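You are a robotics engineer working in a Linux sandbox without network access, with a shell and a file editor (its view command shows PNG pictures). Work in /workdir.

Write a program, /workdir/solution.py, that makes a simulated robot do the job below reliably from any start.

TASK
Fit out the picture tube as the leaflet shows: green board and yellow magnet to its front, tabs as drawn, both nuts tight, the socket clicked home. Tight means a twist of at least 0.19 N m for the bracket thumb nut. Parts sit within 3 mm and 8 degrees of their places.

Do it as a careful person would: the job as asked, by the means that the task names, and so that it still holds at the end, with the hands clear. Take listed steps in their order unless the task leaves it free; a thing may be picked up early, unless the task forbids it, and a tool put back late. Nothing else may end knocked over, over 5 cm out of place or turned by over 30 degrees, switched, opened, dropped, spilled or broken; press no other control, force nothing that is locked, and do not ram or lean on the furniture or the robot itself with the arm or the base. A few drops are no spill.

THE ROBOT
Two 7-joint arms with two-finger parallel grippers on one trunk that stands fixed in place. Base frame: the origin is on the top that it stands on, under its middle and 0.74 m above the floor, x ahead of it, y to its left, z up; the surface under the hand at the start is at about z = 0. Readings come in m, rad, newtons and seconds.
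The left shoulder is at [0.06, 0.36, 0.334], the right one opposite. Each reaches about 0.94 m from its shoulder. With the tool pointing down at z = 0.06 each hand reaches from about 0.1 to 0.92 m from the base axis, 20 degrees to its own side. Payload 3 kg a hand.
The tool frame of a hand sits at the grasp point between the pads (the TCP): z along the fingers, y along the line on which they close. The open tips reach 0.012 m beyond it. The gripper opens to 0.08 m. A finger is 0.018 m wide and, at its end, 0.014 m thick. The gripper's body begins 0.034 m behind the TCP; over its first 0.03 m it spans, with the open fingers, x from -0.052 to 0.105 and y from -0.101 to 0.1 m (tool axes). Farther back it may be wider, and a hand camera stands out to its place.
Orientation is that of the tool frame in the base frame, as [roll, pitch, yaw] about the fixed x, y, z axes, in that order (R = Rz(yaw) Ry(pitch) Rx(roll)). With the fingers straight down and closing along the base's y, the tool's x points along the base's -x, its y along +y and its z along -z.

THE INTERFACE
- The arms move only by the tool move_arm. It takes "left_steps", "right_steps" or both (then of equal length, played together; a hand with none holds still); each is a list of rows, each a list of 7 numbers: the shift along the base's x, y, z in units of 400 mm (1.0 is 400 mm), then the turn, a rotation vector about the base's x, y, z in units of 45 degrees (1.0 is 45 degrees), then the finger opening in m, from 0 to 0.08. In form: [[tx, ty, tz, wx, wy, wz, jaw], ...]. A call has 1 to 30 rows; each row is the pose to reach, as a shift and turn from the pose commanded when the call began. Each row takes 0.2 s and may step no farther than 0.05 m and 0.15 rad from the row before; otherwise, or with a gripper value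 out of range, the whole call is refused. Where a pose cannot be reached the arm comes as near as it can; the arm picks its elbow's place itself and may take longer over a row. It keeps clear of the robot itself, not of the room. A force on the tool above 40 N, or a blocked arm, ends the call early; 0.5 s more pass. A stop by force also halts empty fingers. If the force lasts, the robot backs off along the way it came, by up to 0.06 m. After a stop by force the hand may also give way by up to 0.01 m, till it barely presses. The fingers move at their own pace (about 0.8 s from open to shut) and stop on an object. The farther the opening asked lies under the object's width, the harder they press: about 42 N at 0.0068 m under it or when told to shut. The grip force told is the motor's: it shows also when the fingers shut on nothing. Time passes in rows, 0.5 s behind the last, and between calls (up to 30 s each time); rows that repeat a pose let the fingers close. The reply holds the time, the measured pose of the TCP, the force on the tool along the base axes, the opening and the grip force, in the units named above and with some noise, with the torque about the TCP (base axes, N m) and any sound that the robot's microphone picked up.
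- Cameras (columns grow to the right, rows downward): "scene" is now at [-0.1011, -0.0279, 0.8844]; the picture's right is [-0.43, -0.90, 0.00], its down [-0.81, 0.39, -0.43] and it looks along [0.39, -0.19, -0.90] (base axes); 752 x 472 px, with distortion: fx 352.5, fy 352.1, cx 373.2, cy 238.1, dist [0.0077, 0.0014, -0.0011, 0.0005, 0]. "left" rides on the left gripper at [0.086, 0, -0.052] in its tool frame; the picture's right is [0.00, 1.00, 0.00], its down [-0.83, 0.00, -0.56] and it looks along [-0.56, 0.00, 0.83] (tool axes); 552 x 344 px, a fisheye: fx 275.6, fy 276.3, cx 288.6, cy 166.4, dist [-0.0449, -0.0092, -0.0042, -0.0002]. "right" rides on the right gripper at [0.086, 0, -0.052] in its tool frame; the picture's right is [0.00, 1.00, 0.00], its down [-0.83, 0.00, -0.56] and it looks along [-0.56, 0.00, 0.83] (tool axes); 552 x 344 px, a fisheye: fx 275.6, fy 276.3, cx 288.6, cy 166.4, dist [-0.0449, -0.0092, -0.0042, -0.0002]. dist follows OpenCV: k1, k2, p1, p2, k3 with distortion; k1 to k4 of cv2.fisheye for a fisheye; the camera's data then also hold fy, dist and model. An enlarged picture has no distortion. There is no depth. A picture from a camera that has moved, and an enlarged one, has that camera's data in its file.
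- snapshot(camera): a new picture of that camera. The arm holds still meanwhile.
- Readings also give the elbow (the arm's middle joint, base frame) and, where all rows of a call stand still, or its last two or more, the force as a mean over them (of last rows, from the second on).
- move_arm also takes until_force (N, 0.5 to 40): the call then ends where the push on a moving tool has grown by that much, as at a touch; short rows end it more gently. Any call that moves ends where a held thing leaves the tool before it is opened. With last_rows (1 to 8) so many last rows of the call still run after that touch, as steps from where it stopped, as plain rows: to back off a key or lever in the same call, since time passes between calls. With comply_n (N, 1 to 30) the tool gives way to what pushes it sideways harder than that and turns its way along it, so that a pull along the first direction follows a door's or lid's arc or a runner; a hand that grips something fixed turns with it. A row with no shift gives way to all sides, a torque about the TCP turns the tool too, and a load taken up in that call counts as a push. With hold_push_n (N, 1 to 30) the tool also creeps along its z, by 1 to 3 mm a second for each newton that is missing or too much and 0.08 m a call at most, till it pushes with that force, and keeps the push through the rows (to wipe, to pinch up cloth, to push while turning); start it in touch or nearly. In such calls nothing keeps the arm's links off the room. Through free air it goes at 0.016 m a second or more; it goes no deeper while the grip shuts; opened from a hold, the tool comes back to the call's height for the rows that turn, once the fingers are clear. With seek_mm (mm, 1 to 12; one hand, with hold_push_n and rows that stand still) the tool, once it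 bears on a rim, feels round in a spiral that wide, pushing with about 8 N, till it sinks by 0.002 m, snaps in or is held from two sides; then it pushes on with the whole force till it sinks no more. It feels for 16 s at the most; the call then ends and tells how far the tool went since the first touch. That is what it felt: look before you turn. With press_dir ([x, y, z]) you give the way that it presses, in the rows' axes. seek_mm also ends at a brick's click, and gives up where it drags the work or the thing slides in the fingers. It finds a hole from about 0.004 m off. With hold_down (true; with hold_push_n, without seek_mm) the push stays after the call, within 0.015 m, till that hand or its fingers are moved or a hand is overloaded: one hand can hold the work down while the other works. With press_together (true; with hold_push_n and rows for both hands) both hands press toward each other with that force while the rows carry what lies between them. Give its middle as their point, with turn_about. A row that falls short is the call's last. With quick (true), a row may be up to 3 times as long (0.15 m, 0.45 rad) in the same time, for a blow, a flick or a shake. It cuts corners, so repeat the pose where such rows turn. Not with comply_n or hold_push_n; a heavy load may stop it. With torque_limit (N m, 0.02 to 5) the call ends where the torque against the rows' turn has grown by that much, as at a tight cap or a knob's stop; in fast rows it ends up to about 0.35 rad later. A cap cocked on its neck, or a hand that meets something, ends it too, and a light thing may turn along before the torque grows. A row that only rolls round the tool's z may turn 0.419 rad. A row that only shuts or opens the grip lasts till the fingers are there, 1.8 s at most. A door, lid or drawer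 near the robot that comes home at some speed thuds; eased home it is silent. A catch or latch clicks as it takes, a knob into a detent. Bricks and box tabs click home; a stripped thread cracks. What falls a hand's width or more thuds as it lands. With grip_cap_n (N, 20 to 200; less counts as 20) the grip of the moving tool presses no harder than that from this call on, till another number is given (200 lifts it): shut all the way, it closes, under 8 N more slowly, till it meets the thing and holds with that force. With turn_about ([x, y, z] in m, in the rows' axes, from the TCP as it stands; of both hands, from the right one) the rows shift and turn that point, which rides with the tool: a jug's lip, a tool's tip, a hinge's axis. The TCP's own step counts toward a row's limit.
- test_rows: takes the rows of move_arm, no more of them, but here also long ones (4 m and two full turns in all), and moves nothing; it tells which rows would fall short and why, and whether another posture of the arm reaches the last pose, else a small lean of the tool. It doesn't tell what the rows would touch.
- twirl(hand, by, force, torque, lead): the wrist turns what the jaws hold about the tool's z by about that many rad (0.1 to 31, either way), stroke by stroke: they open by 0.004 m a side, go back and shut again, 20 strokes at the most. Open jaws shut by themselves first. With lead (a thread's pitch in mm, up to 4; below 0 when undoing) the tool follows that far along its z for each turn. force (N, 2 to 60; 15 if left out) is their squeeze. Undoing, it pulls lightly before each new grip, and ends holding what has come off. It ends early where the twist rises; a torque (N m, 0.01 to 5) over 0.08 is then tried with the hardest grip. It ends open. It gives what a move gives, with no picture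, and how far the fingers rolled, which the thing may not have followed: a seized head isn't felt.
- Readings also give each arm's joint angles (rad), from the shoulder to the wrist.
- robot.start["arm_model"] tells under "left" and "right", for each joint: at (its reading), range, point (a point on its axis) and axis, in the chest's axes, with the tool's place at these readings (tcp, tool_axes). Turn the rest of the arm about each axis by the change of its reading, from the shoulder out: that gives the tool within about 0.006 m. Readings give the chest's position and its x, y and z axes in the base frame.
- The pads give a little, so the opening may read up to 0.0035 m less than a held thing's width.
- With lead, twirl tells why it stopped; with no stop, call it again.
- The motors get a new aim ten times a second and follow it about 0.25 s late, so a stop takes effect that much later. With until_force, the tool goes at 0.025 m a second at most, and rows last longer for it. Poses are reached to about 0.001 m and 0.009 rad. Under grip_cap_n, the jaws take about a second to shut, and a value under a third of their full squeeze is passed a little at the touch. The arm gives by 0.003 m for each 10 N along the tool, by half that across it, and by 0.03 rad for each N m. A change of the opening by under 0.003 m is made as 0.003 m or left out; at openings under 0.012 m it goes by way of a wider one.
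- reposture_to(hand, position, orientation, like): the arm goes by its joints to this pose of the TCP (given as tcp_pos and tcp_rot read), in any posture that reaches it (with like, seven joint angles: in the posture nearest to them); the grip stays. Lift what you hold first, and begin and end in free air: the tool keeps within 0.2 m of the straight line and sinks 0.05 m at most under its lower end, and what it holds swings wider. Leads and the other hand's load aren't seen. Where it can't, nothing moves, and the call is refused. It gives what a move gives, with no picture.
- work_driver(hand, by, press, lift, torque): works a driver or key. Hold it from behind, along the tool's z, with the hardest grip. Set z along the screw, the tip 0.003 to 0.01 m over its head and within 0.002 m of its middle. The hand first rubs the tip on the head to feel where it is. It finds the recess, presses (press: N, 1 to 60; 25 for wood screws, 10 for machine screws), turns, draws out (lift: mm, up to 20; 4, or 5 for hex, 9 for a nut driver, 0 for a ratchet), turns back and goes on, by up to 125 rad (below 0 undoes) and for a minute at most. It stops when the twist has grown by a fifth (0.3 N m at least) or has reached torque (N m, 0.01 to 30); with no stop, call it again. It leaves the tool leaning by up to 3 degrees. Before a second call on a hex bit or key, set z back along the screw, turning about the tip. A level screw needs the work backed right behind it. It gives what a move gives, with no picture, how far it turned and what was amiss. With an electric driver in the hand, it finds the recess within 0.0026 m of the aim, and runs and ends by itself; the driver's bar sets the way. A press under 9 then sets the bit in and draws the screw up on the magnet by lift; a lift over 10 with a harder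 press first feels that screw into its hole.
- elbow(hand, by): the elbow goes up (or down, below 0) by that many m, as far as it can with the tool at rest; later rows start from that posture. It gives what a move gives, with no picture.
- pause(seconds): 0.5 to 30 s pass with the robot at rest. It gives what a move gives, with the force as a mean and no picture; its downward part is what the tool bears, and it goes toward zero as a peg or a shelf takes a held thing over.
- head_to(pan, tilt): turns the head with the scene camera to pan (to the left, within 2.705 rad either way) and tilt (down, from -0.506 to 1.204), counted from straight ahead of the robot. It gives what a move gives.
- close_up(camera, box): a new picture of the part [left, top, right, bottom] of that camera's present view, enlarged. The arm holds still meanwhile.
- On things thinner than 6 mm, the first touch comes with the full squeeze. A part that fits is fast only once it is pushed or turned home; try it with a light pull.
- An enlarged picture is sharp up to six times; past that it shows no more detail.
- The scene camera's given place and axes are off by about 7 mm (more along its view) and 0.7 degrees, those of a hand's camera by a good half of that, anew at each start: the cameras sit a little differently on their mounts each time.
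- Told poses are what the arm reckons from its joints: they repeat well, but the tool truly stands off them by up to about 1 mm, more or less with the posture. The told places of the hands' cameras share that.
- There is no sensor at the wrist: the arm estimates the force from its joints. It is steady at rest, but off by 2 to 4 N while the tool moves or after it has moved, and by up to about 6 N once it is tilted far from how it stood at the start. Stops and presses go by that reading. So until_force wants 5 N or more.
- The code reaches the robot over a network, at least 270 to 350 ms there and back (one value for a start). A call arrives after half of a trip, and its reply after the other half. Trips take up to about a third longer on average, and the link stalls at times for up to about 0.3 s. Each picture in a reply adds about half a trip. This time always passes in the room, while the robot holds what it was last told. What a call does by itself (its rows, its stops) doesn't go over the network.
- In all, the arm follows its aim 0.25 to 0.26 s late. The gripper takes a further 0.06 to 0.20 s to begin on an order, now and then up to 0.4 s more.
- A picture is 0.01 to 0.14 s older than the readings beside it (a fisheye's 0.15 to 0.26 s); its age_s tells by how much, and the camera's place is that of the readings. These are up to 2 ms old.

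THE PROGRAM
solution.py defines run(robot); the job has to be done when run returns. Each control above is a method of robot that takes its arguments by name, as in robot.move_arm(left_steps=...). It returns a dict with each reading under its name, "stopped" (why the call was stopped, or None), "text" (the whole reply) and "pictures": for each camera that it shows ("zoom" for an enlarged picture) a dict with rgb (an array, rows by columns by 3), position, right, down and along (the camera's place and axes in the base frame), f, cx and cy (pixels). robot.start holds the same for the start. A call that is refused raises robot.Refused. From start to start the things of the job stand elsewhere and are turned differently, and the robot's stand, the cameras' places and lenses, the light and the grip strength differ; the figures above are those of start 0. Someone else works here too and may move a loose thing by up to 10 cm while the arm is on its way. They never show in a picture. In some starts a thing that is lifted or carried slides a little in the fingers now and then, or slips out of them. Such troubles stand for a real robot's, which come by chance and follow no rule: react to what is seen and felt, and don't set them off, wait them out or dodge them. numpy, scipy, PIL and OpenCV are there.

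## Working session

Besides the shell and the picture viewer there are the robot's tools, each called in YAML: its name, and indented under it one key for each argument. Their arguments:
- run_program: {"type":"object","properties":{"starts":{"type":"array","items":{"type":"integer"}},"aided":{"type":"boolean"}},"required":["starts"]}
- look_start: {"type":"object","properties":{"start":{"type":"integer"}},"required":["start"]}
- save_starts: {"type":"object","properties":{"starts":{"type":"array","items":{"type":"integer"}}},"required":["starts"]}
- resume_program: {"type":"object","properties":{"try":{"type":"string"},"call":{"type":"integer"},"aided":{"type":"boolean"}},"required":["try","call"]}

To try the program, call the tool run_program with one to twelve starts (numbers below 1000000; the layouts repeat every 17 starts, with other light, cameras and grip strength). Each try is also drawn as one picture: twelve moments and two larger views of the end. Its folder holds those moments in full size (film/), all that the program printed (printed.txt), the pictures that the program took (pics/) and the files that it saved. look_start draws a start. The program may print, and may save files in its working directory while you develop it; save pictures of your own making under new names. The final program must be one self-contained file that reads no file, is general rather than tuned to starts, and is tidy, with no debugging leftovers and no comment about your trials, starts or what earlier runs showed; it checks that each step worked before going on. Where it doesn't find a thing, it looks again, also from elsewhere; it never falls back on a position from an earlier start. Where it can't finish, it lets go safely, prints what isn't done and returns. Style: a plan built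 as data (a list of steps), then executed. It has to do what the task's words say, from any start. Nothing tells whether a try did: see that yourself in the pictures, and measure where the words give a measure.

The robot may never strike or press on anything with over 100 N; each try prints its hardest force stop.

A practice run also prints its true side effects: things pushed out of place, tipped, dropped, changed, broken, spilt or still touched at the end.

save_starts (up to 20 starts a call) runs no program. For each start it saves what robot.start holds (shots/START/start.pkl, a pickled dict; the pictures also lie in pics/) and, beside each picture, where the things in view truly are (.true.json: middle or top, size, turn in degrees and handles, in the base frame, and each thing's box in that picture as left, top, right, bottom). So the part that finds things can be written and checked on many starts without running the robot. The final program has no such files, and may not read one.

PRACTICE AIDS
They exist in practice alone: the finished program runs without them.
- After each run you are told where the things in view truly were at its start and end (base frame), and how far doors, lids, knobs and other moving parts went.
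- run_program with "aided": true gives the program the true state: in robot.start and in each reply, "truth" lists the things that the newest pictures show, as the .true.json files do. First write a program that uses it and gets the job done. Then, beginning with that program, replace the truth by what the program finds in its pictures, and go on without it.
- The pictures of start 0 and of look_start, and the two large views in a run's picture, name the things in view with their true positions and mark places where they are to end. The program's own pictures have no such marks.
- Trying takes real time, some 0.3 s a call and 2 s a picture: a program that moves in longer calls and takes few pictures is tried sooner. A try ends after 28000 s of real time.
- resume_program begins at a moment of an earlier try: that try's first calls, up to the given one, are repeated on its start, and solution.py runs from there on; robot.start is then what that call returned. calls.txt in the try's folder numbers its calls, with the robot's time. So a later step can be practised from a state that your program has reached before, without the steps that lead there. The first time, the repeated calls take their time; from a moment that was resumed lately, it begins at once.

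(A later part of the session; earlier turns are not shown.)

run_program:
  starts: [2000,2001,2002,2003,2004,2005,2006,2007,2008,2009,2010,2011]

```text
start 2000: the program ran to its end; ended at 1189 s after 537 calls; force stops 0; side effects: none; picture: runs/075_start2000/film.png
truly, at the start (base frame, m): rubber cushion ring middle [0.157, -0.099, 0.004], turned 14.0 degrees; deflection yoke middle [0.397, -0.2, 0.016], turned 121.0 degrees; yoke bracket middle [0.249, -0.482, 0.017], turned -4.0 degrees; red centring ring middle [0.405, -0.385, 0.004], turned 57.0 degrees; blue centring ring middle [0.417, -0.097, 0.004], turned 31.0 degrees; focus magnet middle [0.275, -0.048, 0.007], turned -100.0 degrees; ion trap middle [0.186, -0.036, 0.005], turned -62.0 degrees; bracket thumb nut middle [0.167, -0.555, 0.007], turned -102.0 degrees; bracket thumb nut middle [0.238, -0.57, 0.007], turned -74.0 degrees; neck socket middle [0.379, -0.446, 0.009], turned -141.0 degrees; picture tube leaflet middle [0.587, -0.318, 0.133], turned -92.0 degrees; picture tube middle [0.257, -0.35, 0.086], turned -90.0 degrees; turret leaflet middle [0.564, 0.28, 0.133], turned -90.0 degrees; bracket rest middle [0.249, -0.482, 0.007], turned -94.0 degrees; tall glass tube middle [0.229, -0.648, 0.053], turned -90.0 degrees; detent star middle [0.32, 0.06, 0.006], turned -90.0 degrees
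truly, at the end (base frame, m): deflection yoke middle [0.257, -0.351, 0.092], turned -91.0 degrees; yoke bracket middle [0.259, -0.351, 0.111], turned 88.0 degrees; red centring ring middle [0.254, -0.346, 0.117], turned -138.0 degrees; blue centring ring middle [0.253, -0.356, 0.125], turned -44.0 degrees; focus magnet middle [0.258, -0.351, 0.136], turned 168.0 degrees; ion trap middle [0.252, -0.351, 0.148], turned -92.0 degrees; bracket thumb nut middle [0.26, -0.285, 0.12], turned -67.0 degrees; bracket thumb nut middle [0.256, -0.417, 0.12], turned -151.0 degrees; neck socket middle [0.258, -0.351, 0.173], turned -46.0 degrees; picture tube middle [0.258, -0.351, 0.086], turned -92.0 degrees; brown channel strip middle [0.324, 0.4, 0.039], turned -90.0 degrees; turret leaflet middle [0.564, 0.28, 0.133], turned -90.0 degrees; bracket rest middle [0.249, -0.482, 0.007], turned -94.0 degrees; green channel strip middle [0.324, 0.44, 0.039], turned -90.0 degrees; red channel strip middle [0.274, 0.4, 0.039], turned -90.0 degrees; white channel strip middle [0.274, 0.44, 0.039], turned -90.0 degrees
fit the right bracket thumb nut: the bracket thumb nut isn't where it was
fit the red centring ring: stopped (right hand): the held thing left the tool; the commanded pose is now the measured one
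The picture tube is fitted out.

start 2001: the program ran to its end; ended at 1259 s after 574 calls; force stops 0; side effects: none; picture: runs/075_start2001/film.png
truly, at the start (base frame, m): rubber cushion ring middle [0.402, -0.352, 0.004], turned 114.0 degrees; deflection yoke middle [0.132, -0.493, 0.016], turned 146.0 degrees; yoke bracket middle [0.275, -0.472, 0.017], turned 3.0 degrees; red centring ring middle [0.4, -0.195, 0.004], turned 91.0 degrees; blue centring ring middle [0.05, -0.19, 0.004], turned -170.0 degrees; focus magnet middle [0.276, -0.097, 0.007], turned -62.0 degrees; ion trap middle [0.295, -0.177, 0.005], turned 54.0 degrees; bracket thumb nut middle [0.221, -0.571, 0.007], turned -97.0 degrees; bracket thumb nut middle [0.415, -0.474, 0.007], turned 105.0 degrees; neck socket middle [0.302, -0.573, 0.009], turned -59.0 degrees; tube shield middle [0.073, -0.698, 0.043], turned -90.0 degrees; miniature tube middle [0.125, -0.698, 0.035], turned -90.0 degrees; fluted knob middle [0.021, -0.698, 0.025], turned -90.0 degrees; tube shield middle [0.125, -0.648, 0.043], turned -90.0 degrees; red metal tube middle [0.177, -0.698, 0.036], turned -90.0 degrees; miniature tube middle [0.073, -0.648, 0.035], turned -90.0 degrees
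truly, at the end (base frame, m): rubber cushion ring middle [0.257, -0.35, 0.072], turned 7.0 degrees; deflection yoke middle [0.257, -0.35, 0.092], turned -91.0 degrees; yoke bracket middle [0.256, -0.349, 0.111], turned 90.0 degrees; red centring ring middle [0.252, -0.345, 0.117], turned -139.0 degrees; blue centring ring middle [0.253, -0.355, 0.125], turned -43.0 degrees; focus magnet middle [0.257, -0.35, 0.136], turned -134.0 degrees; ion trap middle [0.252, -0.35, 0.148], turned -91.0 degrees; bracket thumb nut middle [0.257, -0.284, 0.12], turned -157.0 degrees; bracket thumb nut middle [0.257, -0.416, 0.12], turned -68.0 degrees; neck socket middle [0.257, -0.35, 0.173], turned -90.0 degrees; picture tube middle [0.257, -0.35, 0.086], turned -90.0 degrees; bracket rest middle [0.276, -0.471, 0.007], turned -87.0 degrees; brown channel strip middle [0.324, 0.4, 0.039], turned -90.0 degrees; turret leaflet middle [0.564, 0.28, 0.133], turned -90.0 degrees; green channel strip middle [0.324, 0.44, 0.039], turned -90.0 degrees; red channel strip middle [0.274, 0.4, 0.039], turned -90.0 degrees
fit the deflection yoke: the deflection yoke isn't in the hand
fit the deflection yoke: stopped (right hand): the held thing left the tool; the commanded pose is now the measured one
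The picture tube is fitted out.

start 2002: the program ran to its end; ended at 1054 s after 484 calls; force stops 0; side effects: none; picture: runs/075_start2002/film.png
truly, at the start (base frame, m): rubber cushion ring middle [0.024, -0.182, 0.004], turned 174.0 degrees; deflection yoke middle [0.313, -0.298, 0.016], turned 14.0 degrees; yoke bracket middle [0.199, -0.578, 0.017], turned -9.0 degrees; red centring ring middle [0.386, -0.441, 0.004], turned -131.0 degrees; blue centring ring middle [0.298, -0.125, 0.004], turned 169.0 degrees; focus magnet middle [0.141, -0.26, 0.007], turned -115.0 degrees; ion trap middle [0.431, -0.35, 0.005], turned 65.0 degrees; bracket thumb nut middle [0.152, -0.672, 0.007], turned 74.0 degrees; bracket thumb nut middle [0.386, -0.647, 0.007], turned -81.0 degrees; neck socket middle [0.447, -0.512, 0.009], turned 156.0 degrees; picture tube leaflet middle [0.597, -0.497, 0.133], turned -96.0 degrees; picture tube middle [0.257, -0.45, 0.086], turned -90.0 degrees; turret leaflet middle [0.564, 0.18, 0.133], turned -90.0 degrees; bracket rest middle [0.199, -0.578, 0.007], turned -99.0 degrees; tall glass tube middle [0.229, -0.748, 0.053], turned -90.0 degrees; yellow coil can middle [0.177, -0.748, 0.037], turned -90.0 degrees
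truly, at the end (base frame, m): deflection yoke middle [0.255, -0.45, 0.092], turned -90.0 degrees; yoke bracket middle [0.257, -0.449, 0.111], turned 90.0 degrees; red centring ring middle [0.251, -0.444, 0.117], turned -137.0 degrees; blue centring ring middle [0.252, -0.455, 0.125], turned -42.0 degrees; focus magnet middle [0.256, -0.451, 0.136], turned -144.0 degrees; ion trap middle [0.25, -0.45, 0.148], turned -90.0 degrees; bracket thumb nut middle [0.256, -0.384, 0.12], turned -7.0 degrees; bracket thumb nut middle [0.256, -0.516, 0.12], turned 115.0 degrees; neck socket middle [0.256, -0.45, 0.173], turned -90.0 degrees; picture tube middle [0.256, -0.45, 0.086], turned -90.0 degrees; green channel strip middle [0.324, 0.34, 0.039], turned -90.0 degrees; bracket rest middle [0.199, -0.578, 0.007], turned -99.0 degrees; brown channel strip middle [0.324, 0.3, 0.039], turned -90.0 degrees; white channel strip middle [0.274, 0.34, 0.039], turned -90.0 degrees; red channel strip middle [0.274, 0.3, 0.039], turned -90.0 degrees; teal channel strip middle [0.224, 0.34, 0.039], turned -90.0 degrees
The picture tube is fitted out.

start 2003: the program ran to its end; ended at 1002 s after 454 calls; force stops 0; side effects: none; picture: runs/075_start2003/film.png
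truly, at the start (base frame, m): rubber cushion ring middle [0.32, -0.191, 0.004], turned -84.0 degrees; deflection yoke middle [0.127, -0.498, 0.016], turned -137.0 degrees; yoke bracket middle [0.264, -0.482, 0.017], turned 4.0 degrees; red centring ring middle [0.401, -0.335, 0.004], turned 107.0 degrees; blue centring ring middle [0.239, -0.03, 0.004], turned 87.0 degrees; focus magnet middle [0.24, -0.173, 0.007], turned 122.0 degrees; ion trap middle [0.404, -0.216, 0.005], turned -153.0 degrees; bracket thumb nut middle [0.226, -0.541, 0.007], turned 167.0 degrees; bracket thumb nut middle [0.379, -0.485, 0.007], turned -116.0 degrees; neck socket middle [0.294, -0.592, 0.009], turned -66.0 degrees; tube shield middle [0.073, -0.698, 0.043], turned -90.0 degrees; miniature tube middle [0.125, -0.698, 0.035], turned -90.0 degrees; fluted knob middle [0.021, -0.698, 0.025], turned -90.0 degrees; tube shield middle [0.125, -0.648, 0.043], turned -90.0 degrees; red metal tube middle [0.177, -0.698, 0.036], turned -90.0 degrees; miniature tube middle [0.073, -0.648, 0.035], turned -90.0 degrees
truly, at the end (base frame, m): rubber cushion ring middle [0.258, -0.351, 0.072], turned -151.0 degrees; deflection yoke middle [0.257, -0.35, 0.092], turned -90.0 degrees; yoke bracket middle [0.257, -0.35, 0.111], turned 91.0 degrees; red centring ring middle [0.253, -0.345, 0.117], turned -139.0 degrees; blue centring ring middle [0.253, -0.356, 0.125], turned -42.0 degrees; focus magnet middle [0.257, -0.35, 0.136], turned 69.0 degrees; ion trap middle [0.252, -0.351, 0.148], turned -90.0 degrees; bracket thumb nut middle [0.258, -0.284, 0.12], turned 96.0 degrees; bracket thumb nut middle [0.258, -0.416, 0.12], turned -58.0 degrees; neck socket middle [0.258, -0.35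, 0.173], turned -90.0 degrees; picture tube middle [0.258, -0.35, 0.086], turned -90.0 degrees; brown channel strip middle [0.324, 0.4, 0.039], turned -90.0 degrees; turret leaflet middle [0.564, 0.28, 0.133], turned -90.0 degrees; bracket rest middle [0.264, -0.482, 0.007], turned -86.0 degrees; green channel strip middle [0.324, 0.44, 0.039], turned -90.0 degrees; red channel strip middle [0.274, 0.4, 0.039], turned -90.0 degrees
The picture tube is fitted out.

start 2004: the program ran to its end; ended at 558 s after 255 calls; force stops 4, the hardest at 41 N; side effects: none; picture: runs/075_start2004/film.png
truly, at the start (base frame, m): rubber cushion ring middle [0.294, -0.23, 0.004], turned 54.0 degrees; deflection yoke middle [0.266, -0.306, 0.016], turned -91.0 degrees; yoke bracket middle [0.224, -0.584, 0.017], turned 7.0 degrees; red centring ring middle [0.306, -0.137, 0.004], turned -54.0 degrees; blue centring ring middle [0.366, -0.227, 0.004], turned 73.0 degrees; focus magnet middle [0.166, -0.137, 0.007], turned -115.0 degrees; ion trap middle [0.353, -0.296, 0.005], turned 81.0 degrees; bracket thumb nut middle [0.336, -0.581, 0.007], turned -172.0 degrees; bracket thumb nut middle [0.174, -0.661, 0.007], turned -92.0 degrees; neck socket middle [0.391, -0.546, 0.009], turned -86.0 degrees; picture tube leaflet middle [0.568, -0.399, 0.133], turned -103.0 degrees; picture tube middle [0.257, -0.45, 0.086], turned -90.0 degrees; turret leaflet middle [0.564, 0.18, 0.133], turned -90.0 degrees; bracket rest middle [0.224, -0.584, 0.007], turned -83.0 degrees; tall glass tube middle [0.229, -0.748, 0.053], turned -90.0 degrees; detent star middle [0.32, -0.04, 0.006], turned -90.0 degrees
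truly, at the end (base frame, m): rubber cushion ring middle [0.257, -0.45, 0.072], turned -9.0 degrees; deflection yoke middle [0.256, -0.45, 0.092], turned -90.0 degrees; yoke bracket middle [0.433, -0.12, 0.003], turned 0.0 degrees; red centring ring middle [0.306, -0.137, 0.004], turned -54.0 degrees; blue centring ring middle [0.366, -0.227, 0.004], turned 73.0 degrees; focus magnet middle [0.166, -0.137, 0.007], turned -115.0 degrees; ion trap middle [0.353, -0.296, 0.005], turned 81.0 degrees; bracket thumb nut middle [0.336, -0.581, 0.007], turned -172.0 degrees; bracket thumb nut middle [0.174, -0.661, 0.007], turned -92.0 degrees; neck socket middle [0.391, -0.546, 0.009], turned -86.0 degrees; detent star middle [0.32, -0.04, 0.006], turned -90.0 degrees; channel knob middle [0.24, -0.055, 0.01], turned -90.0 degrees; green channel strip middle [0.324, 0.34, 0.039], turned -90.0 degrees; brown channel strip middle [0.324, 0.3, 0.039], turned -90.0 degrees; white channel strip middle [0.274, 0.34, 0.039], turned -90.0 degrees; nylon collar middle [0.25, 0.005, 0.005], turned -90.0 degrees
fit the yoke bracket: stopped (right hand): the arm was blocked; the commanded pose is now the measured one
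fit the yoke bracket: the yoke bracket isn't where it was
fit the yoke bracket: the yoke bracket isn't in the hand
fit the yoke bracket: the yoke bracket doesn't sit in the hand as it should
fit the yoke bracket: stopped (right hand): the force on the tool passed its limit at 41 N (the readings are from after the stop); the commanded pose is now the measured one
let go: stopped (right hand): the force on the tool passed its limit at 40 N (the readings are from after the stop); the commanded pose is now the measured one
let go: stopped (right hand): the force on the tool passed its limit at 40 N (the readings are from after the stop); the commanded pose is now the measured one
let go: stopped (right hand): the force on the tool passed its limit at 41 N (the readings are from after the stop); the commanded pose is now the measured one
Not done: fit the yoke bracket; fit the left bracket thumb nut; fit the right bracket thumb nut; tighten the left bracket thumb nut; tighten the right bracket thumb nut; fit the red centring ring; fit the blue centring ring; fit the focus magnet; fit the ion trap; fit the neck socket; take the hand clear

start 2005: the program ran to its end; ended at 1072 s after 517 calls; force stops 0; side effects: none; picture: runs/075_start2005/film.png
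truly, at the start (base frame, m): rubber cushion ring middle [0.211, -0.224, 0.004], turned 96.0 degrees; deflection yoke middle [0.341, -0.207, 0.016], turned -11.0 degrees; yoke bracket middle [0.238, -0.493, 0.017], turned 1.0 degrees; red centring ring middle [0.087, -0.011, 0.004], turned -76.0 degrees; blue centring ring middle [0.137, -0.194, 0.004], turned 114.0 degrees; focus magnet middle [0.249, -0.037, 0.007], turned -99.0 degrees; ion trap middle [0.33, -0.124, 0.005], turned -153.0 degrees; bracket thumb nut middle [0.22, -0.573, 0.007], turned -60.0 degrees; bracket thumb nut middle [0.378, -0.442, 0.007], turned -87.0 degrees; neck socket middle [0.375, -0.579, 0.009], turned -58.0 degrees; picture tube leaflet middle [0.585, -0.355, 0.133], turned -92.0 degrees; picture tube middle [0.257, -0.35, 0.086], turned -90.0 degrees; bracket rest middle [0.238, -0.493, 0.007], turned -89.0 degrees; tall glass tube middle [0.229, -0.648, 0.053], turned -90.0 degrees; turret leaflet middle [0.564, 0.28, 0.133], turned -90.0 degrees; detent star middle [0.32, 0.06, 0.006], turned -90.0 degrees
truly, at the end (base frame, m): deflection yoke middle [0.257, -0.351, 0.092], turned -89.0 degrees; yoke bracket middle [0.258, -0.349, 0.111], turned 91.0 degrees; red centring ring middle [0.253, -0.346, 0.117], turned -133.0 degrees; blue centring ring middle [0.253, -0.356, 0.125], turned -42.0 degrees; focus magnet middle [0.257, -0.35, 0.136], turned -113.0 degrees; ion trap middle [0.252, -0.351, 0.148], turned 91.0 degrees; bracket thumb nut middle [0.257, -0.284, 0.12], turned -107.0 degrees; bracket thumb nut middle [0.259, -0.416, 0.12], turned -105.0 degrees; neck socket middle [0.258, -0.35, 0.173], turned -179.0 degrees; picture tube middle [0.258, -0.35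, 0.086], turned -89.0 degrees; brown channel strip middle [0.324, 0.4, 0.039], turned -90.0 degrees; turret leaflet middle [0.564, 0.28, 0.133], turned -90.0 degrees; green channel strip middle [0.324, 0.44, 0.039], turned -90.0 degrees; bracket rest middle [0.238, -0.493, 0.007], turned -89.0 degrees; red channel strip middle [0.274, 0.4, 0.039], turned -90.0 degrees; white channel strip middle [0.274, 0.44, 0.039], turned -90.0 degrees
fit the ion trap: stopped (right hand): the held thing left the tool; the commanded pose is now the measured one
The picture tube is fitted out.

start 2006: the program ran to its end; ended at 1228 s after 564 calls; force stops 0; side effects: none; picture: runs/075_start2006/film.png
truly, at the start (base frame, m): rubber cushion ring middle [0.406, -0.335, 0.004], turned 113.0 degrees; deflection yoke middle [0.171, -0.202, 0.016], turned -148.0 degrees; yoke bracket middle [0.315, -0.539, 0.017], turned 4.0 degrees; red centring ring middle [0.4, -0.429, 0.004], turned -141.0 degrees; blue centring ring middle [0.391, -0.087, 0.004], turned -178.0 degrees; focus magnet middle [0.29, -0.191, 0.007], turned -97.0 degrees; ion trap middle [0.351, -0.161, 0.005], turned -19.0 degrees; bracket thumb nut middle [0.157, -0.523, 0.007], turned -157.0 degrees; bracket thumb nut middle [0.291, -0.635, 0.007], turned -96.0 degrees; neck socket middle [0.364, -0.63, 0.009], turned -165.0 degrees; picture tube leaflet middle [0.595, -0.362, 0.133], turned -99.0 degrees; bracket rest middle [0.315, -0.539, 0.007], turned -86.0 degrees; picture tube middle [0.257, -0.4, 0.086], turned -90.0 degrees; turret leaflet middle [0.564, 0.23, 0.133], turned -90.0 degrees; tall glass tube middle [0.229, -0.698, 0.053], turned -90.0 degrees; detent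 star middle [0.32, 0.01, 0.006], turned -90.0 degrees
truly, at the end (base frame, m): rubber cushion ring middle [0.257, -0.4, 0.072], turned -13.0 degrees; deflection yoke middle [0.257, -0.4, 0.092], turned -92.0 degrees; yoke bracket middle [0.258, -0.4, 0.111], turned -91.0 degrees; red centring ring middle [0.253, -0.395, 0.117], turned -140.0 degrees; blue centring ring middle [0.252, -0.406, 0.125], turned -41.0 degrees; focus magnet middle [0.257, -0.4, 0.136], turned -172.0 degrees; ion trap middle [0.251, -0.4, 0.148], turned -91.0 degrees; bracket thumb nut middle [0.259, -0.334, 0.12], turned -85.0 degrees; bracket thumb nut middle [0.256, -0.466, 0.12], turned 143.0 degrees; neck socket middle [0.257, -0.4, 0.173], turned 134.0 degrees; picture tube middle [0.257, -0.4, 0.086], turned -91.0 degrees; green channel strip middle [0.324, 0.39, 0.039], turned -90.0 degrees; brown channel strip middle [0.324, 0.35, 0.039], turned -90.0 degrees; bracket rest middle [0.315, -0.539, 0.007], turned -86.0 degrees; white channel strip middle [0.274, 0.39, 0.039], turned -90.0 degrees; red channel strip middle [0.274, 0.35, 0.039], turned -90.0 degrees
fit the rubber cushion ring: stopped (right hand): the held thing left the tool; the commanded pose is now the measured one
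fit the blue centring ring: the blue centring ring isn't in the hand
The picture tube is fitted out.

start 2007: the program ran to its end; ended at 1057 s after 479 calls; force stops 0; side effects: none; picture: runs/075_start2007/film.png
truly, at the start (base frame, m): rubber cushion ring middle [0.097, -0.021, 0.004], turned -6.0 degrees; deflection yoke middle [0.066, -0.154, 0.016], turned -62.0 degrees; yoke bracket middle [0.271, -0.389, 0.017], turned -8.0 degrees; red centring ring middle [0.344, -0.07, 0.004], turned 168.0 degrees; blue centring ring middle [0.155, -0.15, 0.004], turned -177.0 degrees; focus magnet middle [0.214, -0.097, 0.007], turned -96.0 degrees; ion trap middle [0.288, 0.028, 0.005], turned -23.0 degrees; bracket thumb nut middle [0.179, -0.461, 0.007], turned -74.0 degrees; bracket thumb nut middle [0.286, -0.461, 0.007], turned -102.0 degrees; neck socket middle [0.378, -0.471, 0.009], turned -89.0 degrees; picture tube leaflet middle [0.55, -0.211, 0.133], turned -101.0 degrees; tall glass tube middle [0.229, -0.548, 0.053], turned -90.0 degrees; bracket rest middle [0.271, -0.389, 0.007], turned -98.0 degrees; black metal tube middle [0.229, -0.598, 0.036], turned -90.0 degrees; yellow coil can middle [0.177, -0.548, 0.037], turned -90.0 degrees; red metal tube middle [0.177, -0.598, 0.036], turned -90.0 degrees
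truly, at the end (base frame, m): deflection yoke middle [0.257, -0.25, 0.092], turned -90.0 degrees; yoke bracket middle [0.257, -0.25, 0.111], turned 89.0 degrees; red centring ring middle [0.252, -0.245, 0.117], turned -138.0 degrees; blue centring ring middle [0.253, -0.255, 0.125], turned -43.0 degrees; focus magnet middle [0.257, -0.25, 0.136], turned -127.0 degrees; ion trap middle [0.252, -0.25, 0.148], turned -90.0 degrees; bracket thumb nut middle [0.258, -0.184, 0.12], turned -52.0 degrees; bracket thumb nut middle [0.257, -0.316, 0.12], turned -141.0 degrees; neck socket middle [0.257, -0.25, 0.173], turned 135.0 degrees; picture tube middle [0.257, -0.25, 0.086], turned -91.0 degrees; turret leaflet middle [0.564, 0.38, 0.133], turned -90.0 degrees; bracket rest middle [0.271, -0.388, 0.007], turned -98.0 degrees; brown channel strip middle [0.324, 0.5, 0.039], turned -90.0 degrees; turret drum middle [0.27, 0.38, 0.081], turned -90.0 degrees; picture tube leaflet middle [0.55, -0.211, 0.133], turned -101.0 degrees; red channel strip middle [0.274, 0.5, 0.039], turned -90.0 degrees
The picture tube is fitted out.

start 2008: the program ran to its end; ended at 535 s after 234 calls; force stops 0; side effects: none; picture: runs/075_start2008/film.png
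truly, at the start (base frame, m): rubber cushion ring middle [0.378, -0.391, 0.004], turned -2.0 degrees; deflection yoke middle [0.328, -0.3, 0.016], turned -166.0 degrees; yoke bracket middle [0.229, -0.592, 0.017], turned 1.0 degrees; red centring ring middle [0.274, -0.22, 0.004], turned 91.0 degrees; blue centring ring middle [0.333, -0.135, 0.004], turned 161.0 degrees; focus magnet middle [0.178, -0.274, 0.007], turned -73.0 degrees; ion trap middle [0.354, -0.478, 0.005], turned 49.0 degrees; bracket thumb nut middle [0.136, -0.655, 0.007], turned -100.0 degrees; bracket thumb nut middle [0.367, -0.535, 0.007], turned -90.0 degrees; neck socket middle [0.398, -0.674, 0.009], turned -108.0 degrees; picture tube leaflet middle [0.559, -0.512, 0.133], turned -94.0 degrees; turret leaflet middle [0.564, 0.18, 0.133], turned -90.0 degrees; picture tube middle [0.257, -0.45, 0.086], turned -90.0 degrees; detent star middle [0.32, -0.04, 0.006], turned -90.0 degrees; retaining plate middle [0.31, 0.045, 0.007], turned -90.0 degrees; bracket rest middle [0.229, -0.592, 0.007], turned -89.0 degrees
truly, at the end (base frame, m): rubber cushion ring middle [0.257, -0.449, 0.072], turned -120.0 degrees; deflection yoke middle [0.328, -0.3, 0.016], turned -166.0 degrees; yoke bracket middle [0.229, -0.592, 0.017], turned 1.0 degrees; red centring ring middle [0.274, -0.22, 0.004], turned 91.0 degrees; blue centring ring middle [0.333, -0.135, 0.004], turned 161.0 degrees; focus magnet middle [0.178, -0.274, 0.007], turned -73.0 degrees; ion trap middle [0.354, -0.478, 0.005], turned 49.0 degrees; bracket thumb nut middle [0.367, -0.535, 0.007], turned -90.0 degrees; neck socket middle [0.398, -0.674, 0.009], turned -108.0 degrees; green channel strip middle [0.324, 0.34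, 0.039], turned -90.0 degrees; brown channel strip middle [0.324, 0.3, 0.039], turned -90.0 degrees; white channel strip middle [0.274, 0.34, 0.039], turned -90.0 degrees; red channel strip middle [0.274, 0.3, 0.039], turned -90.0 degrees; teal channel strip middle [0.224, 0.34, 0.039], turned -90.0 degrees; strip block middle [0.272, 0.36, 0.015], turned -90.0 degrees; turret leaflet middle [0.564, 0.18, 0.133], turned -90.0 degrees
calibrate the hand's camera: the tube's pins weren't seen
fit the rubber cushion ring: the rubber cushion ring isn't in the hand
fit the rubber cushion ring: the rubber cushion ring wasn't seen
fit the rubber cushion ring: the rubber cushion ring wasn't seen
fit the rubber cushion ring: the rubber cushion ring wasn't seen
fit the rubber cushion ring: the rubber cushion ring wasn't seen
Not done: fit the rubber cushion ring; fit the deflection yoke; fit the yoke bracket; fit the left bracket thumb nut; fit the right bracket thumb nut; tighten the left bracket thumb nut; tighten the right bracket thumb nut; fit the red centring ring; fit the blue centring ring; fit the focus magnet; fit the ion trap; fit the neck socket; take the hand clear

start 2009: the program ran to its end; ended at 1422 s after 679 calls; force stops 1, the hardest at 40 N; side effects: none; picture: runs/075_start2009/film.png
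truly, at the start (base frame, m): rubber cushion ring middle [0.195, -0.255, 0.004], turned -76.0 degrees; deflection yoke middle [0.393, -0.436, 0.016], turned 155.0 degrees; yoke bracket middle [0.28, -0.535, 0.017], turned 0.0 degrees; red centring ring middle [0.059, -0.113, 0.004], turned -63.0 degrees; blue centring ring middle [0.426, -0.275, 0.004], turned -93.0 degrees; focus magnet middle [0.246, -0.079, 0.007], turned -59.0 degrees; ion trap middle [0.345, -0.148, 0.005], turned 108.0 degrees; bracket thumb nut middle [0.226, -0.591, 0.007], turned -68.0 degrees; bracket thumb nut middle [0.159, -0.621, 0.007], turned -60.0 degrees; neck socket middle [0.405, -0.545, 0.009], turned -57.0 degrees; turret leaflet middle [0.564, 0.23, 0.133], turned -90.0 degrees; picture tube middle [0.257, -0.4, 0.086], turned -90.0 degrees; bracket rest middle [0.28, -0.535, 0.007], turned -90.0 degrees; picture tube leaflet middle [0.602, -0.439, 0.133], turned -94.0 degrees; tall glass tube middle [0.229, -0.698, 0.053], turned -90.0 degrees; detent star middle [0.32, 0.01, 0.006], turned -90.0 degrees
truly, at the end (base frame, m): deflection yoke middle [0.256, -0.401, 0.092], turned -91.0 degrees; yoke bracket middle [0.257, -0.4, 0.111], turned -91.0 degrees; red centring ring middle [0.252, -0.395, 0.117], turned -137.0 degrees; blue centring ring middle [0.252, -0.406, 0.125], turned -42.0 degrees; focus magnet middle [0.257, -0.4, 0.136], turned -70.0 degrees; ion trap middle [0.252, -0.4, 0.148], turned -91.0 degrees; bracket thumb nut middle [0.256, -0.466, 0.12], turned 175.0 degrees; bracket thumb nut middle [0.258, -0.334, 0.12], turned -144.0 degrees; neck socket middle [0.257, -0.4, 0.173], turned 89.0 degrees; picture tube middle [0.257, -0.4, 0.086], turned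 -91.0 degrees; green channel strip middle [0.324, 0.39, 0.039], turned -90.0 degrees; brown channel strip middle [0.324, 0.35, 0.039], turned -90.0 degrees; bracket rest middle [0.28, -0.535, 0.007], turned -90.0 degrees; white channel strip middle [0.274, 0.39, 0.039], turned -90.0 degrees; red channel strip middle [0.274, 0.35, 0.039], turned -90.0 degrees; turret leaflet middle [0.564, 0.23, 0.133], turned -90.0 degrees
fit the rubber cushion ring: the rubber cushion ring isn't in the hand
fit the blue centring ring: stopped (right hand): the held thing left the tool; the commanded pose is now the measured one
fit the blue centring ring: the blue centring ring isn't in the hand
fit the blue centring ring: the blue centring ring isn't in the hand
The picture tube is fitted out.

start 2010: the program ran to its end; ended at 1796 s after 785 calls; force stops 0; side effects: none; picture: runs/075_start2010/film.png
truly, at the start (base frame, m): rubber cushion ring middle [0.137, -0.216, 0.004], turned -107.0 degrees; deflection yoke middle [0.161, -0.094, 0.016], turned 77.0 degrees; yoke bracket middle [0.255, -0.381, 0.017], turned 7.0 degrees; red centring ring middle [0.397, -0.011, 0.004], turned -139.0 degrees; blue centring ring middle [0.441, -0.165, 0.004], turned 17.0 degrees; focus magnet middle [0.307, 0.013, 0.007], turned 51.0 degrees; ion trap middle [0.199, 0.017, 0.005], turned -37.0 degrees; bracket thumb nut middle [0.208, -0.455, 0.007], turned -112.0 degrees; bracket thumb nut middle [0.372, -0.366, 0.007], turned -53.0 degrees; neck socket middle [0.44, -0.341, 0.009], turned -64.0 degrees; picture tube leaflet middle [0.591, -0.136, 0.133], turned -88.0 degrees; tall glass tube middle [0.229, -0.548, 0.053], turned -90.0 degrees; black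 metal tube middle [0.229, -0.598, 0.036], turned -90.0 degrees; yellow coil can middle [0.177, -0.548, 0.037], turned -90.0 degrees; red metal tube middle [0.177, -0.598, 0.036], turned -90.0 degrees; bracket rest middle [0.255, -0.381, 0.007], turned -83.0 degrees
truly, at the end (base frame, m): deflection yoke middle [0.256, -0.247, 0.092], turned -90.0 degrees; yoke bracket middle [0.257, -0.248, 0.111], turned 90.0 degrees; red centring ring middle [0.252, -0.242, 0.117], turned -139.0 degrees; blue centring ring middle [0.253, -0.251, 0.125], turned -43.0 degrees; focus magnet middle [0.258, -0.247, 0.136], turned -58.0 degrees; ion trap middle [0.252, -0.247, 0.148], turned -90.0 degrees; bracket thumb nut middle [0.257, -0.181, 0.12], turned 96.0 degrees; bracket thumb nut middle [0.257, -0.313, 0.12], turned -24.0 degrees; neck socket middle [0.257, -0.247, 0.173], turned 90.0 degrees; picture tube middle [0.257, -0.247, 0.086], turned -90.0 degrees; turret leaflet middle [0.564, 0.38, 0.133], turned -90.0 degrees; bracket rest middle [0.255, -0.381, 0.007], turned -83.0 degrees; brown channel strip middle [0.324, 0.5, 0.039], turned -90.0 degrees; turret drum middle [0.27, 0.38, 0.081], turned -90.0 degrees; red channel strip middle [0.274, 0.5, 0.039], turned -90.0 degrees; green channel strip middle [0.324, 0.54, 0.039], turned -90.0 degrees
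fit the deflection yoke: stopped (right hand): the held thing left the tool; the commanded pose is now the measured one
fit the right bracket thumb nut: the bracket thumb nut isn't in the hand
fit the right bracket thumb nut: stopped (right hand): the held thing left the tool; the commanded pose is now the measured one
fit the right bracket thumb nut: the bracket thumb nut isn't in the hand
fit the focus magnet: the focus magnet isn't in the hand
The picture tube is fitted out.

start 2011: the program ran to its end; ended at 1256 s after 593 calls; force stops 0; side effects: none; picture: runs/075_start2011/film.png
truly, at the start (base frame, m): rubber cushion ring middle [0.083, 0.009, 0.004], turned -99.0 degrees; deflection yoke middle [0.13, -0.474, 0.016], turned -32.0 degrees; yoke bracket middle [0.358, -0.482, 0.017], turned 9.0 degrees; red centring ring middle [0.338, -0.142, 0.004], turned -62.0 degrees; blue centring ring middle [0.388, -0.379, 0.004], turned 103.0 degrees; focus magnet middle [0.237, -0.066, 0.007], turned -99.0 degrees; ion trap middle [0.284, -0.233, 0.005], turned -119.0 degrees; bracket thumb nut middle [0.204, -0.482, 0.007], turned -112.0 degrees; bracket thumb nut middle [0.246, -0.548, 0.007], turned -89.0 degrees; neck socket middle [0.404, -0.564, 0.009], turned -65.0 degrees; detent star middle [0.32, 0.06, 0.006], turned -90.0 degrees; tube shield middle [0.073, -0.698, 0.043], turned -90.0 degrees; picture tube leaflet middle [0.587, -0.298, 0.133], turned -81.0 degrees; miniature tube middle [0.125, -0.698, 0.035], turned -90.0 degrees; tube shield middle [0.125, -0.648, 0.043], turned -90.0 degrees; fluted knob middle [0.021, -0.698, 0.025], turned -90.0 degrees
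truly, at the end (base frame, m): deflection yoke middle [0.256, -0.35, 0.092], turned -90.0 degrees; yoke bracket middle [0.257, -0.349, 0.111], turned 90.0 degrees; red centring ring middle [0.252, -0.345, 0.117], turned -138.0 degrees; blue centring ring middle [0.252, -0.355, 0.125], turned -42.0 degrees; focus magnet middle [0.257, -0.349, 0.136], turned -173.0 degrees; ion trap middle [0.252, -0.35, 0.148], turned -90.0 degrees; bracket thumb nut middle [0.257, -0.416, 0.12], turned -113.0 degrees; bracket thumb nut middle [0.257, -0.284, 0.12], turned -159.0 degrees; neck socket middle [0.257, -0.35, 0.173], turned -44.0 degrees; picture tube middle [0.257, -0.35, 0.086], turned -90.0 degrees; brown channel strip middle [0.324, 0.4, 0.039], turned -90.0 degrees; turret leaflet middle [0.564, 0.28, 0.133], turned -90.0 degrees; green channel strip middle [0.324, 0.44, 0.039], turned -90.0 degrees; red channel strip middle [0.274, 0.4, 0.039], turned -90.0 degrees; bracket rest middle [0.358, -0.482, 0.007], turned -81.0 degrees; white channel strip middle [0.274, 0.44, 0.039], turned -90.0 degrees
fit the red centring ring: stopped (right hand): the held thing left the tool; the commanded pose is now the measured one
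fit the ion trap: stopped (right hand): the held thing left the tool; the commanded pose is now the measured one
The picture tube is fitted out.
```

```bash
cd /workdir; cp solution.py /tmp/sol_075.py; ls runs/075_start2008; sed -n 1,5p runs/075_start2008/calls.txt | cut -c1-250; echo; sed -n 55,100p runs/075_start2008/calls.txt | cut -c1-220
```

```text
calls.txt
film
film.png
pics
printed.txt
solution.py
1 3.3 s move_arm
2 5.1 s reposture_to
3 5.4 s snapshot
4 5.9 s close_up
5 7.6 s reposture_to

55 125.2 s reposture_to
56 127.8 s reposture_to
57 130.2 s reposture_to
58 130.5 s close_up
59 133.2 s move_arm
60 135.5 s move_arm
61 137.6 s move_arm
62 138.8 s move_arm
63 140.6 s reposture_to
64 142.2 s reposture_to
65 143.2 s move_arm
66 146.0 s move_arm
67 147.5 s move_arm
68 148.9 s move_arm
69 151.2 s move_arm
70 153.2 s reposture_to
71 156.2 s reposture_to
72 156.5 s close_up
73 159.2 s move_arm
74 161.4 s move_arm
75 163.0 s move_arm
76 164.4 s move_arm
77 166.5 s move_arm
78 167.7 s move_arm
79 170.5 s reposture_to
80 172.8 s reposture_to
81 175.2 s reposture_to
82 175.6 s close_up
83 176.2 s close_up
84 176.7 s close_up
85 178.3 s move_arm
86 180.1 s move_arm
87 182.2 s move_arm
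88 183.2 s move_arm
89 184.5 s move_arm
90 186.0 s move_arm
91 187.6 s move_arm
92 189.0 s move_arm
93 191.1 s reposture_to
94 191.4 s snapshot
95 191.9 s close_up
96 193.8 s reposture_to
97 194.1 s snapshot
98 194.7 s close_up
99 197.0 s reposture_to
100 197.5 s snapshot
```

View /workdir/runs/075_start2004/film.png

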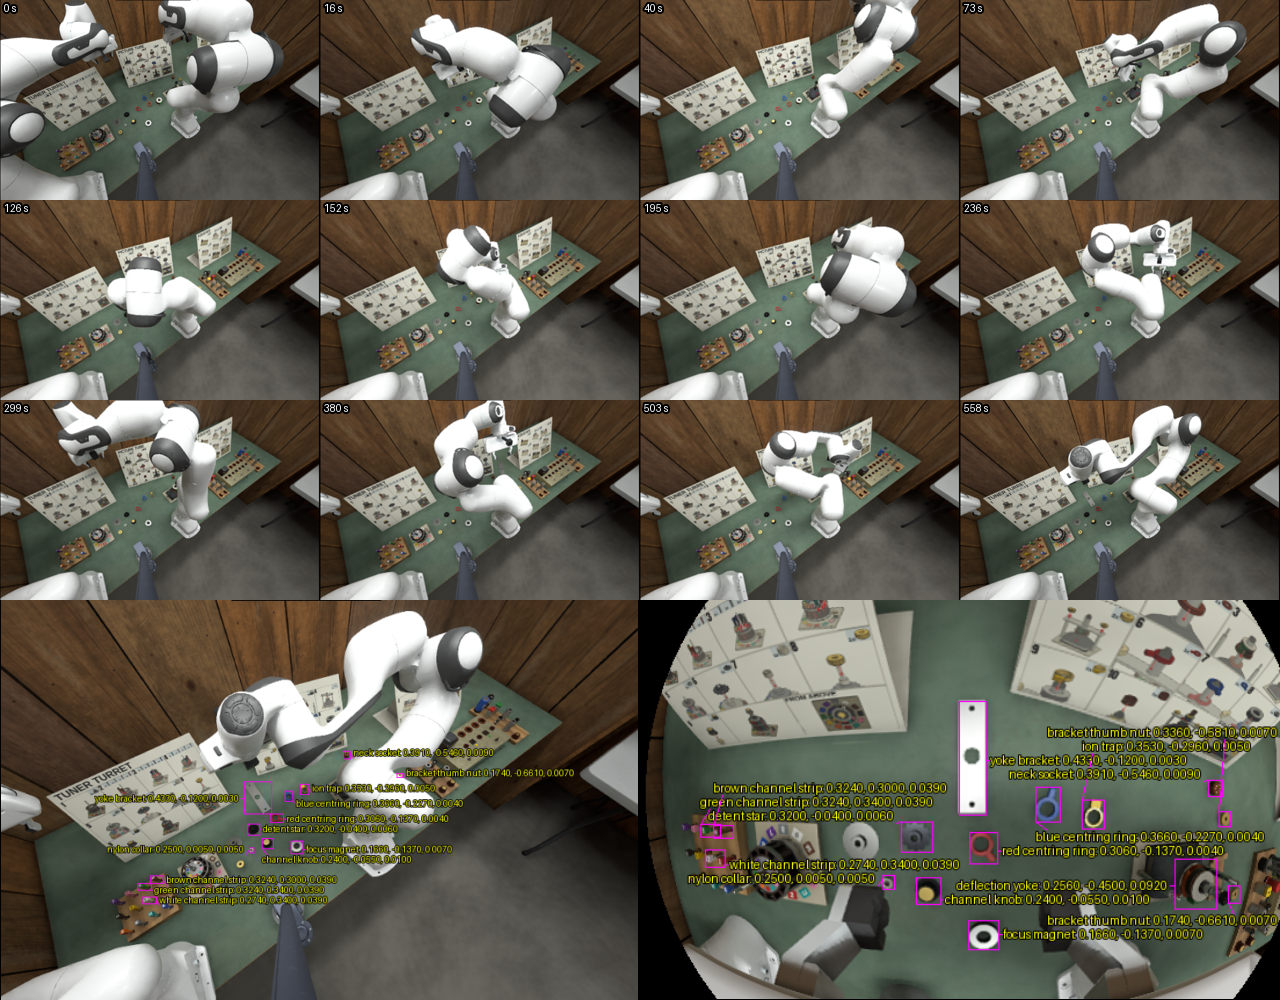

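```bash
cd /workdir; cat runs/075_start2004/printed.txt | cut -c1-200; awk '{printf "%s:%s:%s ", $1,$2,substr($4,1,4)}' runs/075_start2004/calls.txt | fold -w 220 | tail -n +5; ls runs/075_start2004/pics | grep png | tail -50 | tr '\n' ' '; cat dev/vis.py; cat dev/log.py
```

```text
fit the yoke bracket: stopped (right hand): the arm was blocked; the commanded pose is now the measured one
fit the yoke bracket: the yoke bracket isn't where it was
fit the yoke bracket: the yoke bracket isn't in the hand
fit the yoke bracket: the yoke bracket doesn't sit in the hand as it should
fit the yoke bracket: stopped (right hand): the force on the tool passed its limit at 41 N (the readings are from after the stop); the commanded pose is now the measured one
let go: stopped (right hand): the force on the tool passed its limit at 40 N (the readings are from after the stop); the commanded pose is now the measured one
let go: stopped (right hand): the force on the tool passed its limit at 40 N (the readings are from after the stop); the commanded pose is now the measured one
let go: stopped (right hand): the force on the tool passed its limit at 41 N (the readings are from after the stop); the commanded pose is now the measured one
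Not done: fit the yoke bracket; fit the left bracket thumb nut; fit the right bracket thumb nut; tighten the left bracket thumb nut; tighten the right bracket thumb nut; fit the red centring ring; fit
8:141.8:move 69:143.0:move 70:143.3:clos 71:144.2:clos 72:144.7:clos 73:146.3:move 74:148.1:move 75:152.3:move 76:153.7:move 77:155.2:move 78:155.5:clos 79:157.2:move 80:160.4:repo 81:162.4:repo 82:162.9:clos 83:164.7:mo
ve 84:168.6:move 85:170.7:move 86:171.9:move 87:173.5:repo 88:174.8:repo 89:175.1:clos 90:175.8:clos 91:176.3:clos 92:177.9:move 93:179.7:move 94:184.8:move 95:186.2:move 96:187.6:move 97:187.9:clos 98:190.4:move 99:195.
2:repo 100:198.1:repo 101:200.9:repo 102:203.6:repo 103:205.3:repo 104:205.6:clos 105:211.0:move 106:213.0:move 107:214.6:move 108:215.9:move 109:222.8:repo 110:224.8:repo 111:226.6:repo 112:228.4:repo 113:231.5:repo 114
:233.0:repo 115:234.3:repo 116:235.9:move 117:239.4:repo 118:242.7:repo 119:245.0:repo 120:246.8:repo 121:248.1:move 122:250.9:move 123:252.3:move 124:253.5:move 125:255.5:move 126:257.0:repo 127:257.4:clos 128:261.7:rep
o 129:262.0:clos 130:266.7:move 131:268.4:move 132:270.7:repo 133:272.5:repo 134:275.9:repo 135:276.2:snap 136:276.7:clos 137:278.6:repo 138:279.0:snap 139:279.5:clos 140:281.9:repo 141:282.2:snap 142:282.7:clos 143:284.
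3:repo 144:284.6:snap 145:285.1:clos 146:286.9:repo 147:287.2:snap 148:287.8:clos 149:290.1:repo 150:292.1:repo 151:292.4:snap 152:292.9:clos 153:299.1:repo 154:299.4:snap 155:301.8:repo 156:302.2:snap 157:304.0:repo 158
:304.3:snap 159:307.8:repo 160:309.9:repo 161:310.3:snap 162:342.1:move 163:345.9:repo 164:348.2:repo 165:350.6:repo 166:352.4:repo 167:352.8:clos 168:357.5:move 169:359.6:move 170:361.2:move 171:362.5:move 172:364.1:mov
e 173:365.7:move 174:367.4:move 175:369.6:repo 176:372.1:repo 177:374.5:repo 178:374.8:snap 179:375.2:clos 180:377.5:repo 181:377.8:snap 182:378.3:clos 183:380.0:repo 184:380.3:snap 185:380.8:clos 186:383.1:repo 187:383.
5:snap 188:384.0:clos 189:385.8:repo 190:386.1:snap 191:386.6:clos 192:388.7:repo 193:390.6:repo 194:392.5:repo 195:392.8:snap 196:393.3:clos 197:395.4:repo 198:395.7:snap 199:396.2:clos 200:402.1:repo 201:402.4:snap 202
:404.4:repo 203:404.7:snap 204:406.4:repo 205:406.7:snap 206:409.8:repo 207:412.3:repo 208:412.6:snap 209:445.6:repo 210:447.4:repo 211:448.6:repo 212:449.0:clos 213:451.4:repo 214:451.8:clos 215:454.2:repo 216:454.5:clo
s 217:476.4:clos 218:480.5:move 219:483.9:repo 220:485.9:repo 221:488.0:repo 222:491.1:repo 223:491.4:clos 224:495.5:move 225:497.5:move 226:499.2:move 227:500.4:move 228:502.9:repo 229:505.3:repo 230:507.0:repo 231:507.
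3:clos 232:514.5:move 233:517.6:repo 234:519.6:repo 235:522.0:repo 236:524.0:repo 237:525.7:repo 238:527.4:move 239:529.5:repo 240:531.2:repo 241:532.8:move 242:535.0:repo 243:536.7:repo 244:538.3:move 245:540.7:repo 246
:542.6:repo 247:544.2:move 248:547.0:repo 249:548.2:move 250:551.0:move 251:552.5:move 252:553.7:move 253:555.3:move 254:557.7:repo 095_zoom.png 100_zoom.png 108_zoom.png 109_zoom.png 110_zoom.png 117_zoom.png 125_zoom.png 153_zoom.png 155_zoom.png 162_right.png 163_zoom.png 165_right.png 166_zoom.png 169_right.png 170_zoom.png 172_right.png 173_zoom.png 175_right.png 176_zoom.png 179_right.png 180_zoom.png 183_right.png 185_right.png 187_right.png 190_right.png 197_zoom.png 209_right.png 210_zoom.png 212_right.png 213_zoom.png 215_right.png 217_zoom.png 219_right.png 220_zoom.png 222_right.png 223_zoom.png 227_right.png 228_zoom.png 230_right.png 231_zoom.png 234_right.png 236_right.png 238_right.png 241_right.png 246_zoom.png 248_zoom.png 250_zoom.png 251_zoom.png 258_zoom.png 267_zoom.png exec(open('/workdir/dev/common.py').read())
from PIL import Image
RUNS=sorted(glob.glob('/workdir/runs/029_start*')+glob.glob('/workdir/runs/030_start*'),key=lambda r:int(r.split('start')[1]))
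RUNS=[r for r in RUNS if os.path.exists(r+'/truth.pkl')]
def tile(ims,cols,out='/workdir/pics/a.png'):
    h=max(i.shape[0] for i in ims); w=max(i.shape[1] for i in ims); rows=(len(ims)+cols-1)//cols
    W=np.zeros((rows*h,cols*w,3),np.uint8)
    for k,i in enumerate(ims):
        i=np.clip(i,0,255)
        if i.ndim==2: i=np.dstack([i]*3)
        W[k//cols*h:k//cols*h+i.shape[0],k%cols*w:k%cols*w+i.shape[1]]=i
    Image.fromarray(W).save(out)
def rectify(v,T,half,n=540,grid=0.005,gamma=1):
    g=plane(np.zeros(3),half,2*half/n)[:n,:n]; im=sample(v.rgb,v.project(apply(T,g)))[::-1].copy()
    im=255*(im/255)**gamma
    if grid:
        o=im.copy(); c=np.ceil(n/2)
        for k in range(-int(half/grid),int(half/grid)+1):
            i=int(round(k*grid*n/2/half+c)); col=(255,255,0) if k==0 else (0,255,255)
            cv2.line(o,(i,0),(i,n),col,1); cv2.line(o,(0,n-1-i),(n,n-1-i),col,1)
        im=0.8*im+0.2*o
    return im
def overlay(v,edges,T,size=420,crop=1.25,text='',gamma=0.8):
    p=apply(T,edges[:,0]); u=v.project(p); s=v.T[:3,3]-p; ok=(s*(edges[:,2]@T[:3,:3].T)).sum(1)>0.1*np.linalg.norm(s,axis=1)
    c=(u.min(0)+u.max(0))/2; h=(u.max(0)-u.min(0)).max()/2*crop; k=size/2/h
    im=cv2.warpAffine(v.rgb,np.array([[k,0,size/2-k*c[0]],[0,k,size/2-k*c[1]]]),(size,size),flags=cv2.INTER_CUBIC)
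    im=(255*(np.clip(im,0,255)/255)**gamma).astype(np.uint8)
    for q in ((u[ok]-c)*k+size/2): cv2.circle(im,tuple(np.rint(q*16).astype(int)),12,(0,255,255),-1,cv2.LINE_AA,4)
    cv2.putText(im,text,(3,14),0,0.45,(255,255,0),1)
    return im

# ---------------------------------------------------------------- development log
import pickle, time
np.set_printoptions(precision=4, suppress=True, linewidth=220)
import builtins
LOG=open('log.txt','w')
def log(*a,**k): builtins.print(*a,file=LOG,flush=True)
class Logged:
    def __init__(s, robot):
        s.r=robot; s.start=robot.start; s.Refused=robot.Refused; s.n=0; s.truth={}; s.tag=''; s.shots=[]; s.learn(robot.start)
    def learn(s,o):
        for t in o.get('truth') or []:
            k=t['name']
            if k=='bracket thumb nut':
                old=[q for q in s.truth if q.startswith(k)]
                near=[q for q in old if np.linalg.norm(np.subtract(s.truth[q]['centre'],t['centre']))<0.02]
                k=near[0] if near else k+str(len(old))
            s.truth[k]=t
    def __getattr__(s,name):
        f=getattr(s.r,name)
        def call(**kw):
            t=time.time()
            try: o=f(**kw)
            except s.Refused as e:
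                log('   REFUSED',name,str(e)[:200],np.round(kw.get('like',[]),2).tolist()); raise
            s.n+=1; s.learn(o)
            extra=[l for l in o['text'].split('\n') if not l.startswith(('left','right_','chest','head','time','right joints allow')) and 'of its own' not in l]
            if name in('snapshot','close_up'): log('   #%d %s %s'%(s.n,name,s.tag),flush=True)
            elif 'right_tcp_pos' in o:
                log('   #%d %s t=%.0f (%.1f) p=%s w=%.4f g=%.0f F=%s Tz=%s'%(s.n,name[:6],o['time_s'],time.time()-t,o['right_tcp_pos'],o['right_width'],o['right_gripper_force'],o['right_contact_force'],o['right_ft_torque'][2]),*(['q=%s'%np.round(o['right_joint angles'],2).tolist()] if name=='reposture_to' else []),(o['stopped'] or '')[:110],*[e[:110] for e in extra if e!=o['stopped'] and 'stops so far' not in e],flush=True)
            return o
        return call
```

```bash
cd /workdir; cat > dev/tl.py <<'EOF'
import sys,glob,cv2,numpy as np
run=sys.argv[1]; ims=[]
for n in sys.argv[2:]:
    f=glob.glob('/workdir/runs/%s/pics/%03d_*.png'%(run,int(n)))[0]
    im=cv2.imread(f); k=300/max(im.shape[:2]); im=cv2.resize(im,None,fx=k,fy=k,interpolation=cv2.INTER_AREA)
    W=np.zeros((300,300,3),np.uint8); W[:im.shape[0],:im.shape[1]]=im; cv2.putText(W,n,(3,16),0,0.6,(0,255,255),2); ims.append(W)
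c=min(5,len(ims)); ims+=[ims[0]*0]*(-len(ims)%c)
cv2.imwrite('/workdir/pics/a.png',np.vstack([np.hstack(ims[i:i+c]) for i in range(0,len(ims),c)]))
EOF
python3 dev/tl.py 075_start2004 125 153 155 197 246 248 250 251 258 267
```

```text
(no output)
```

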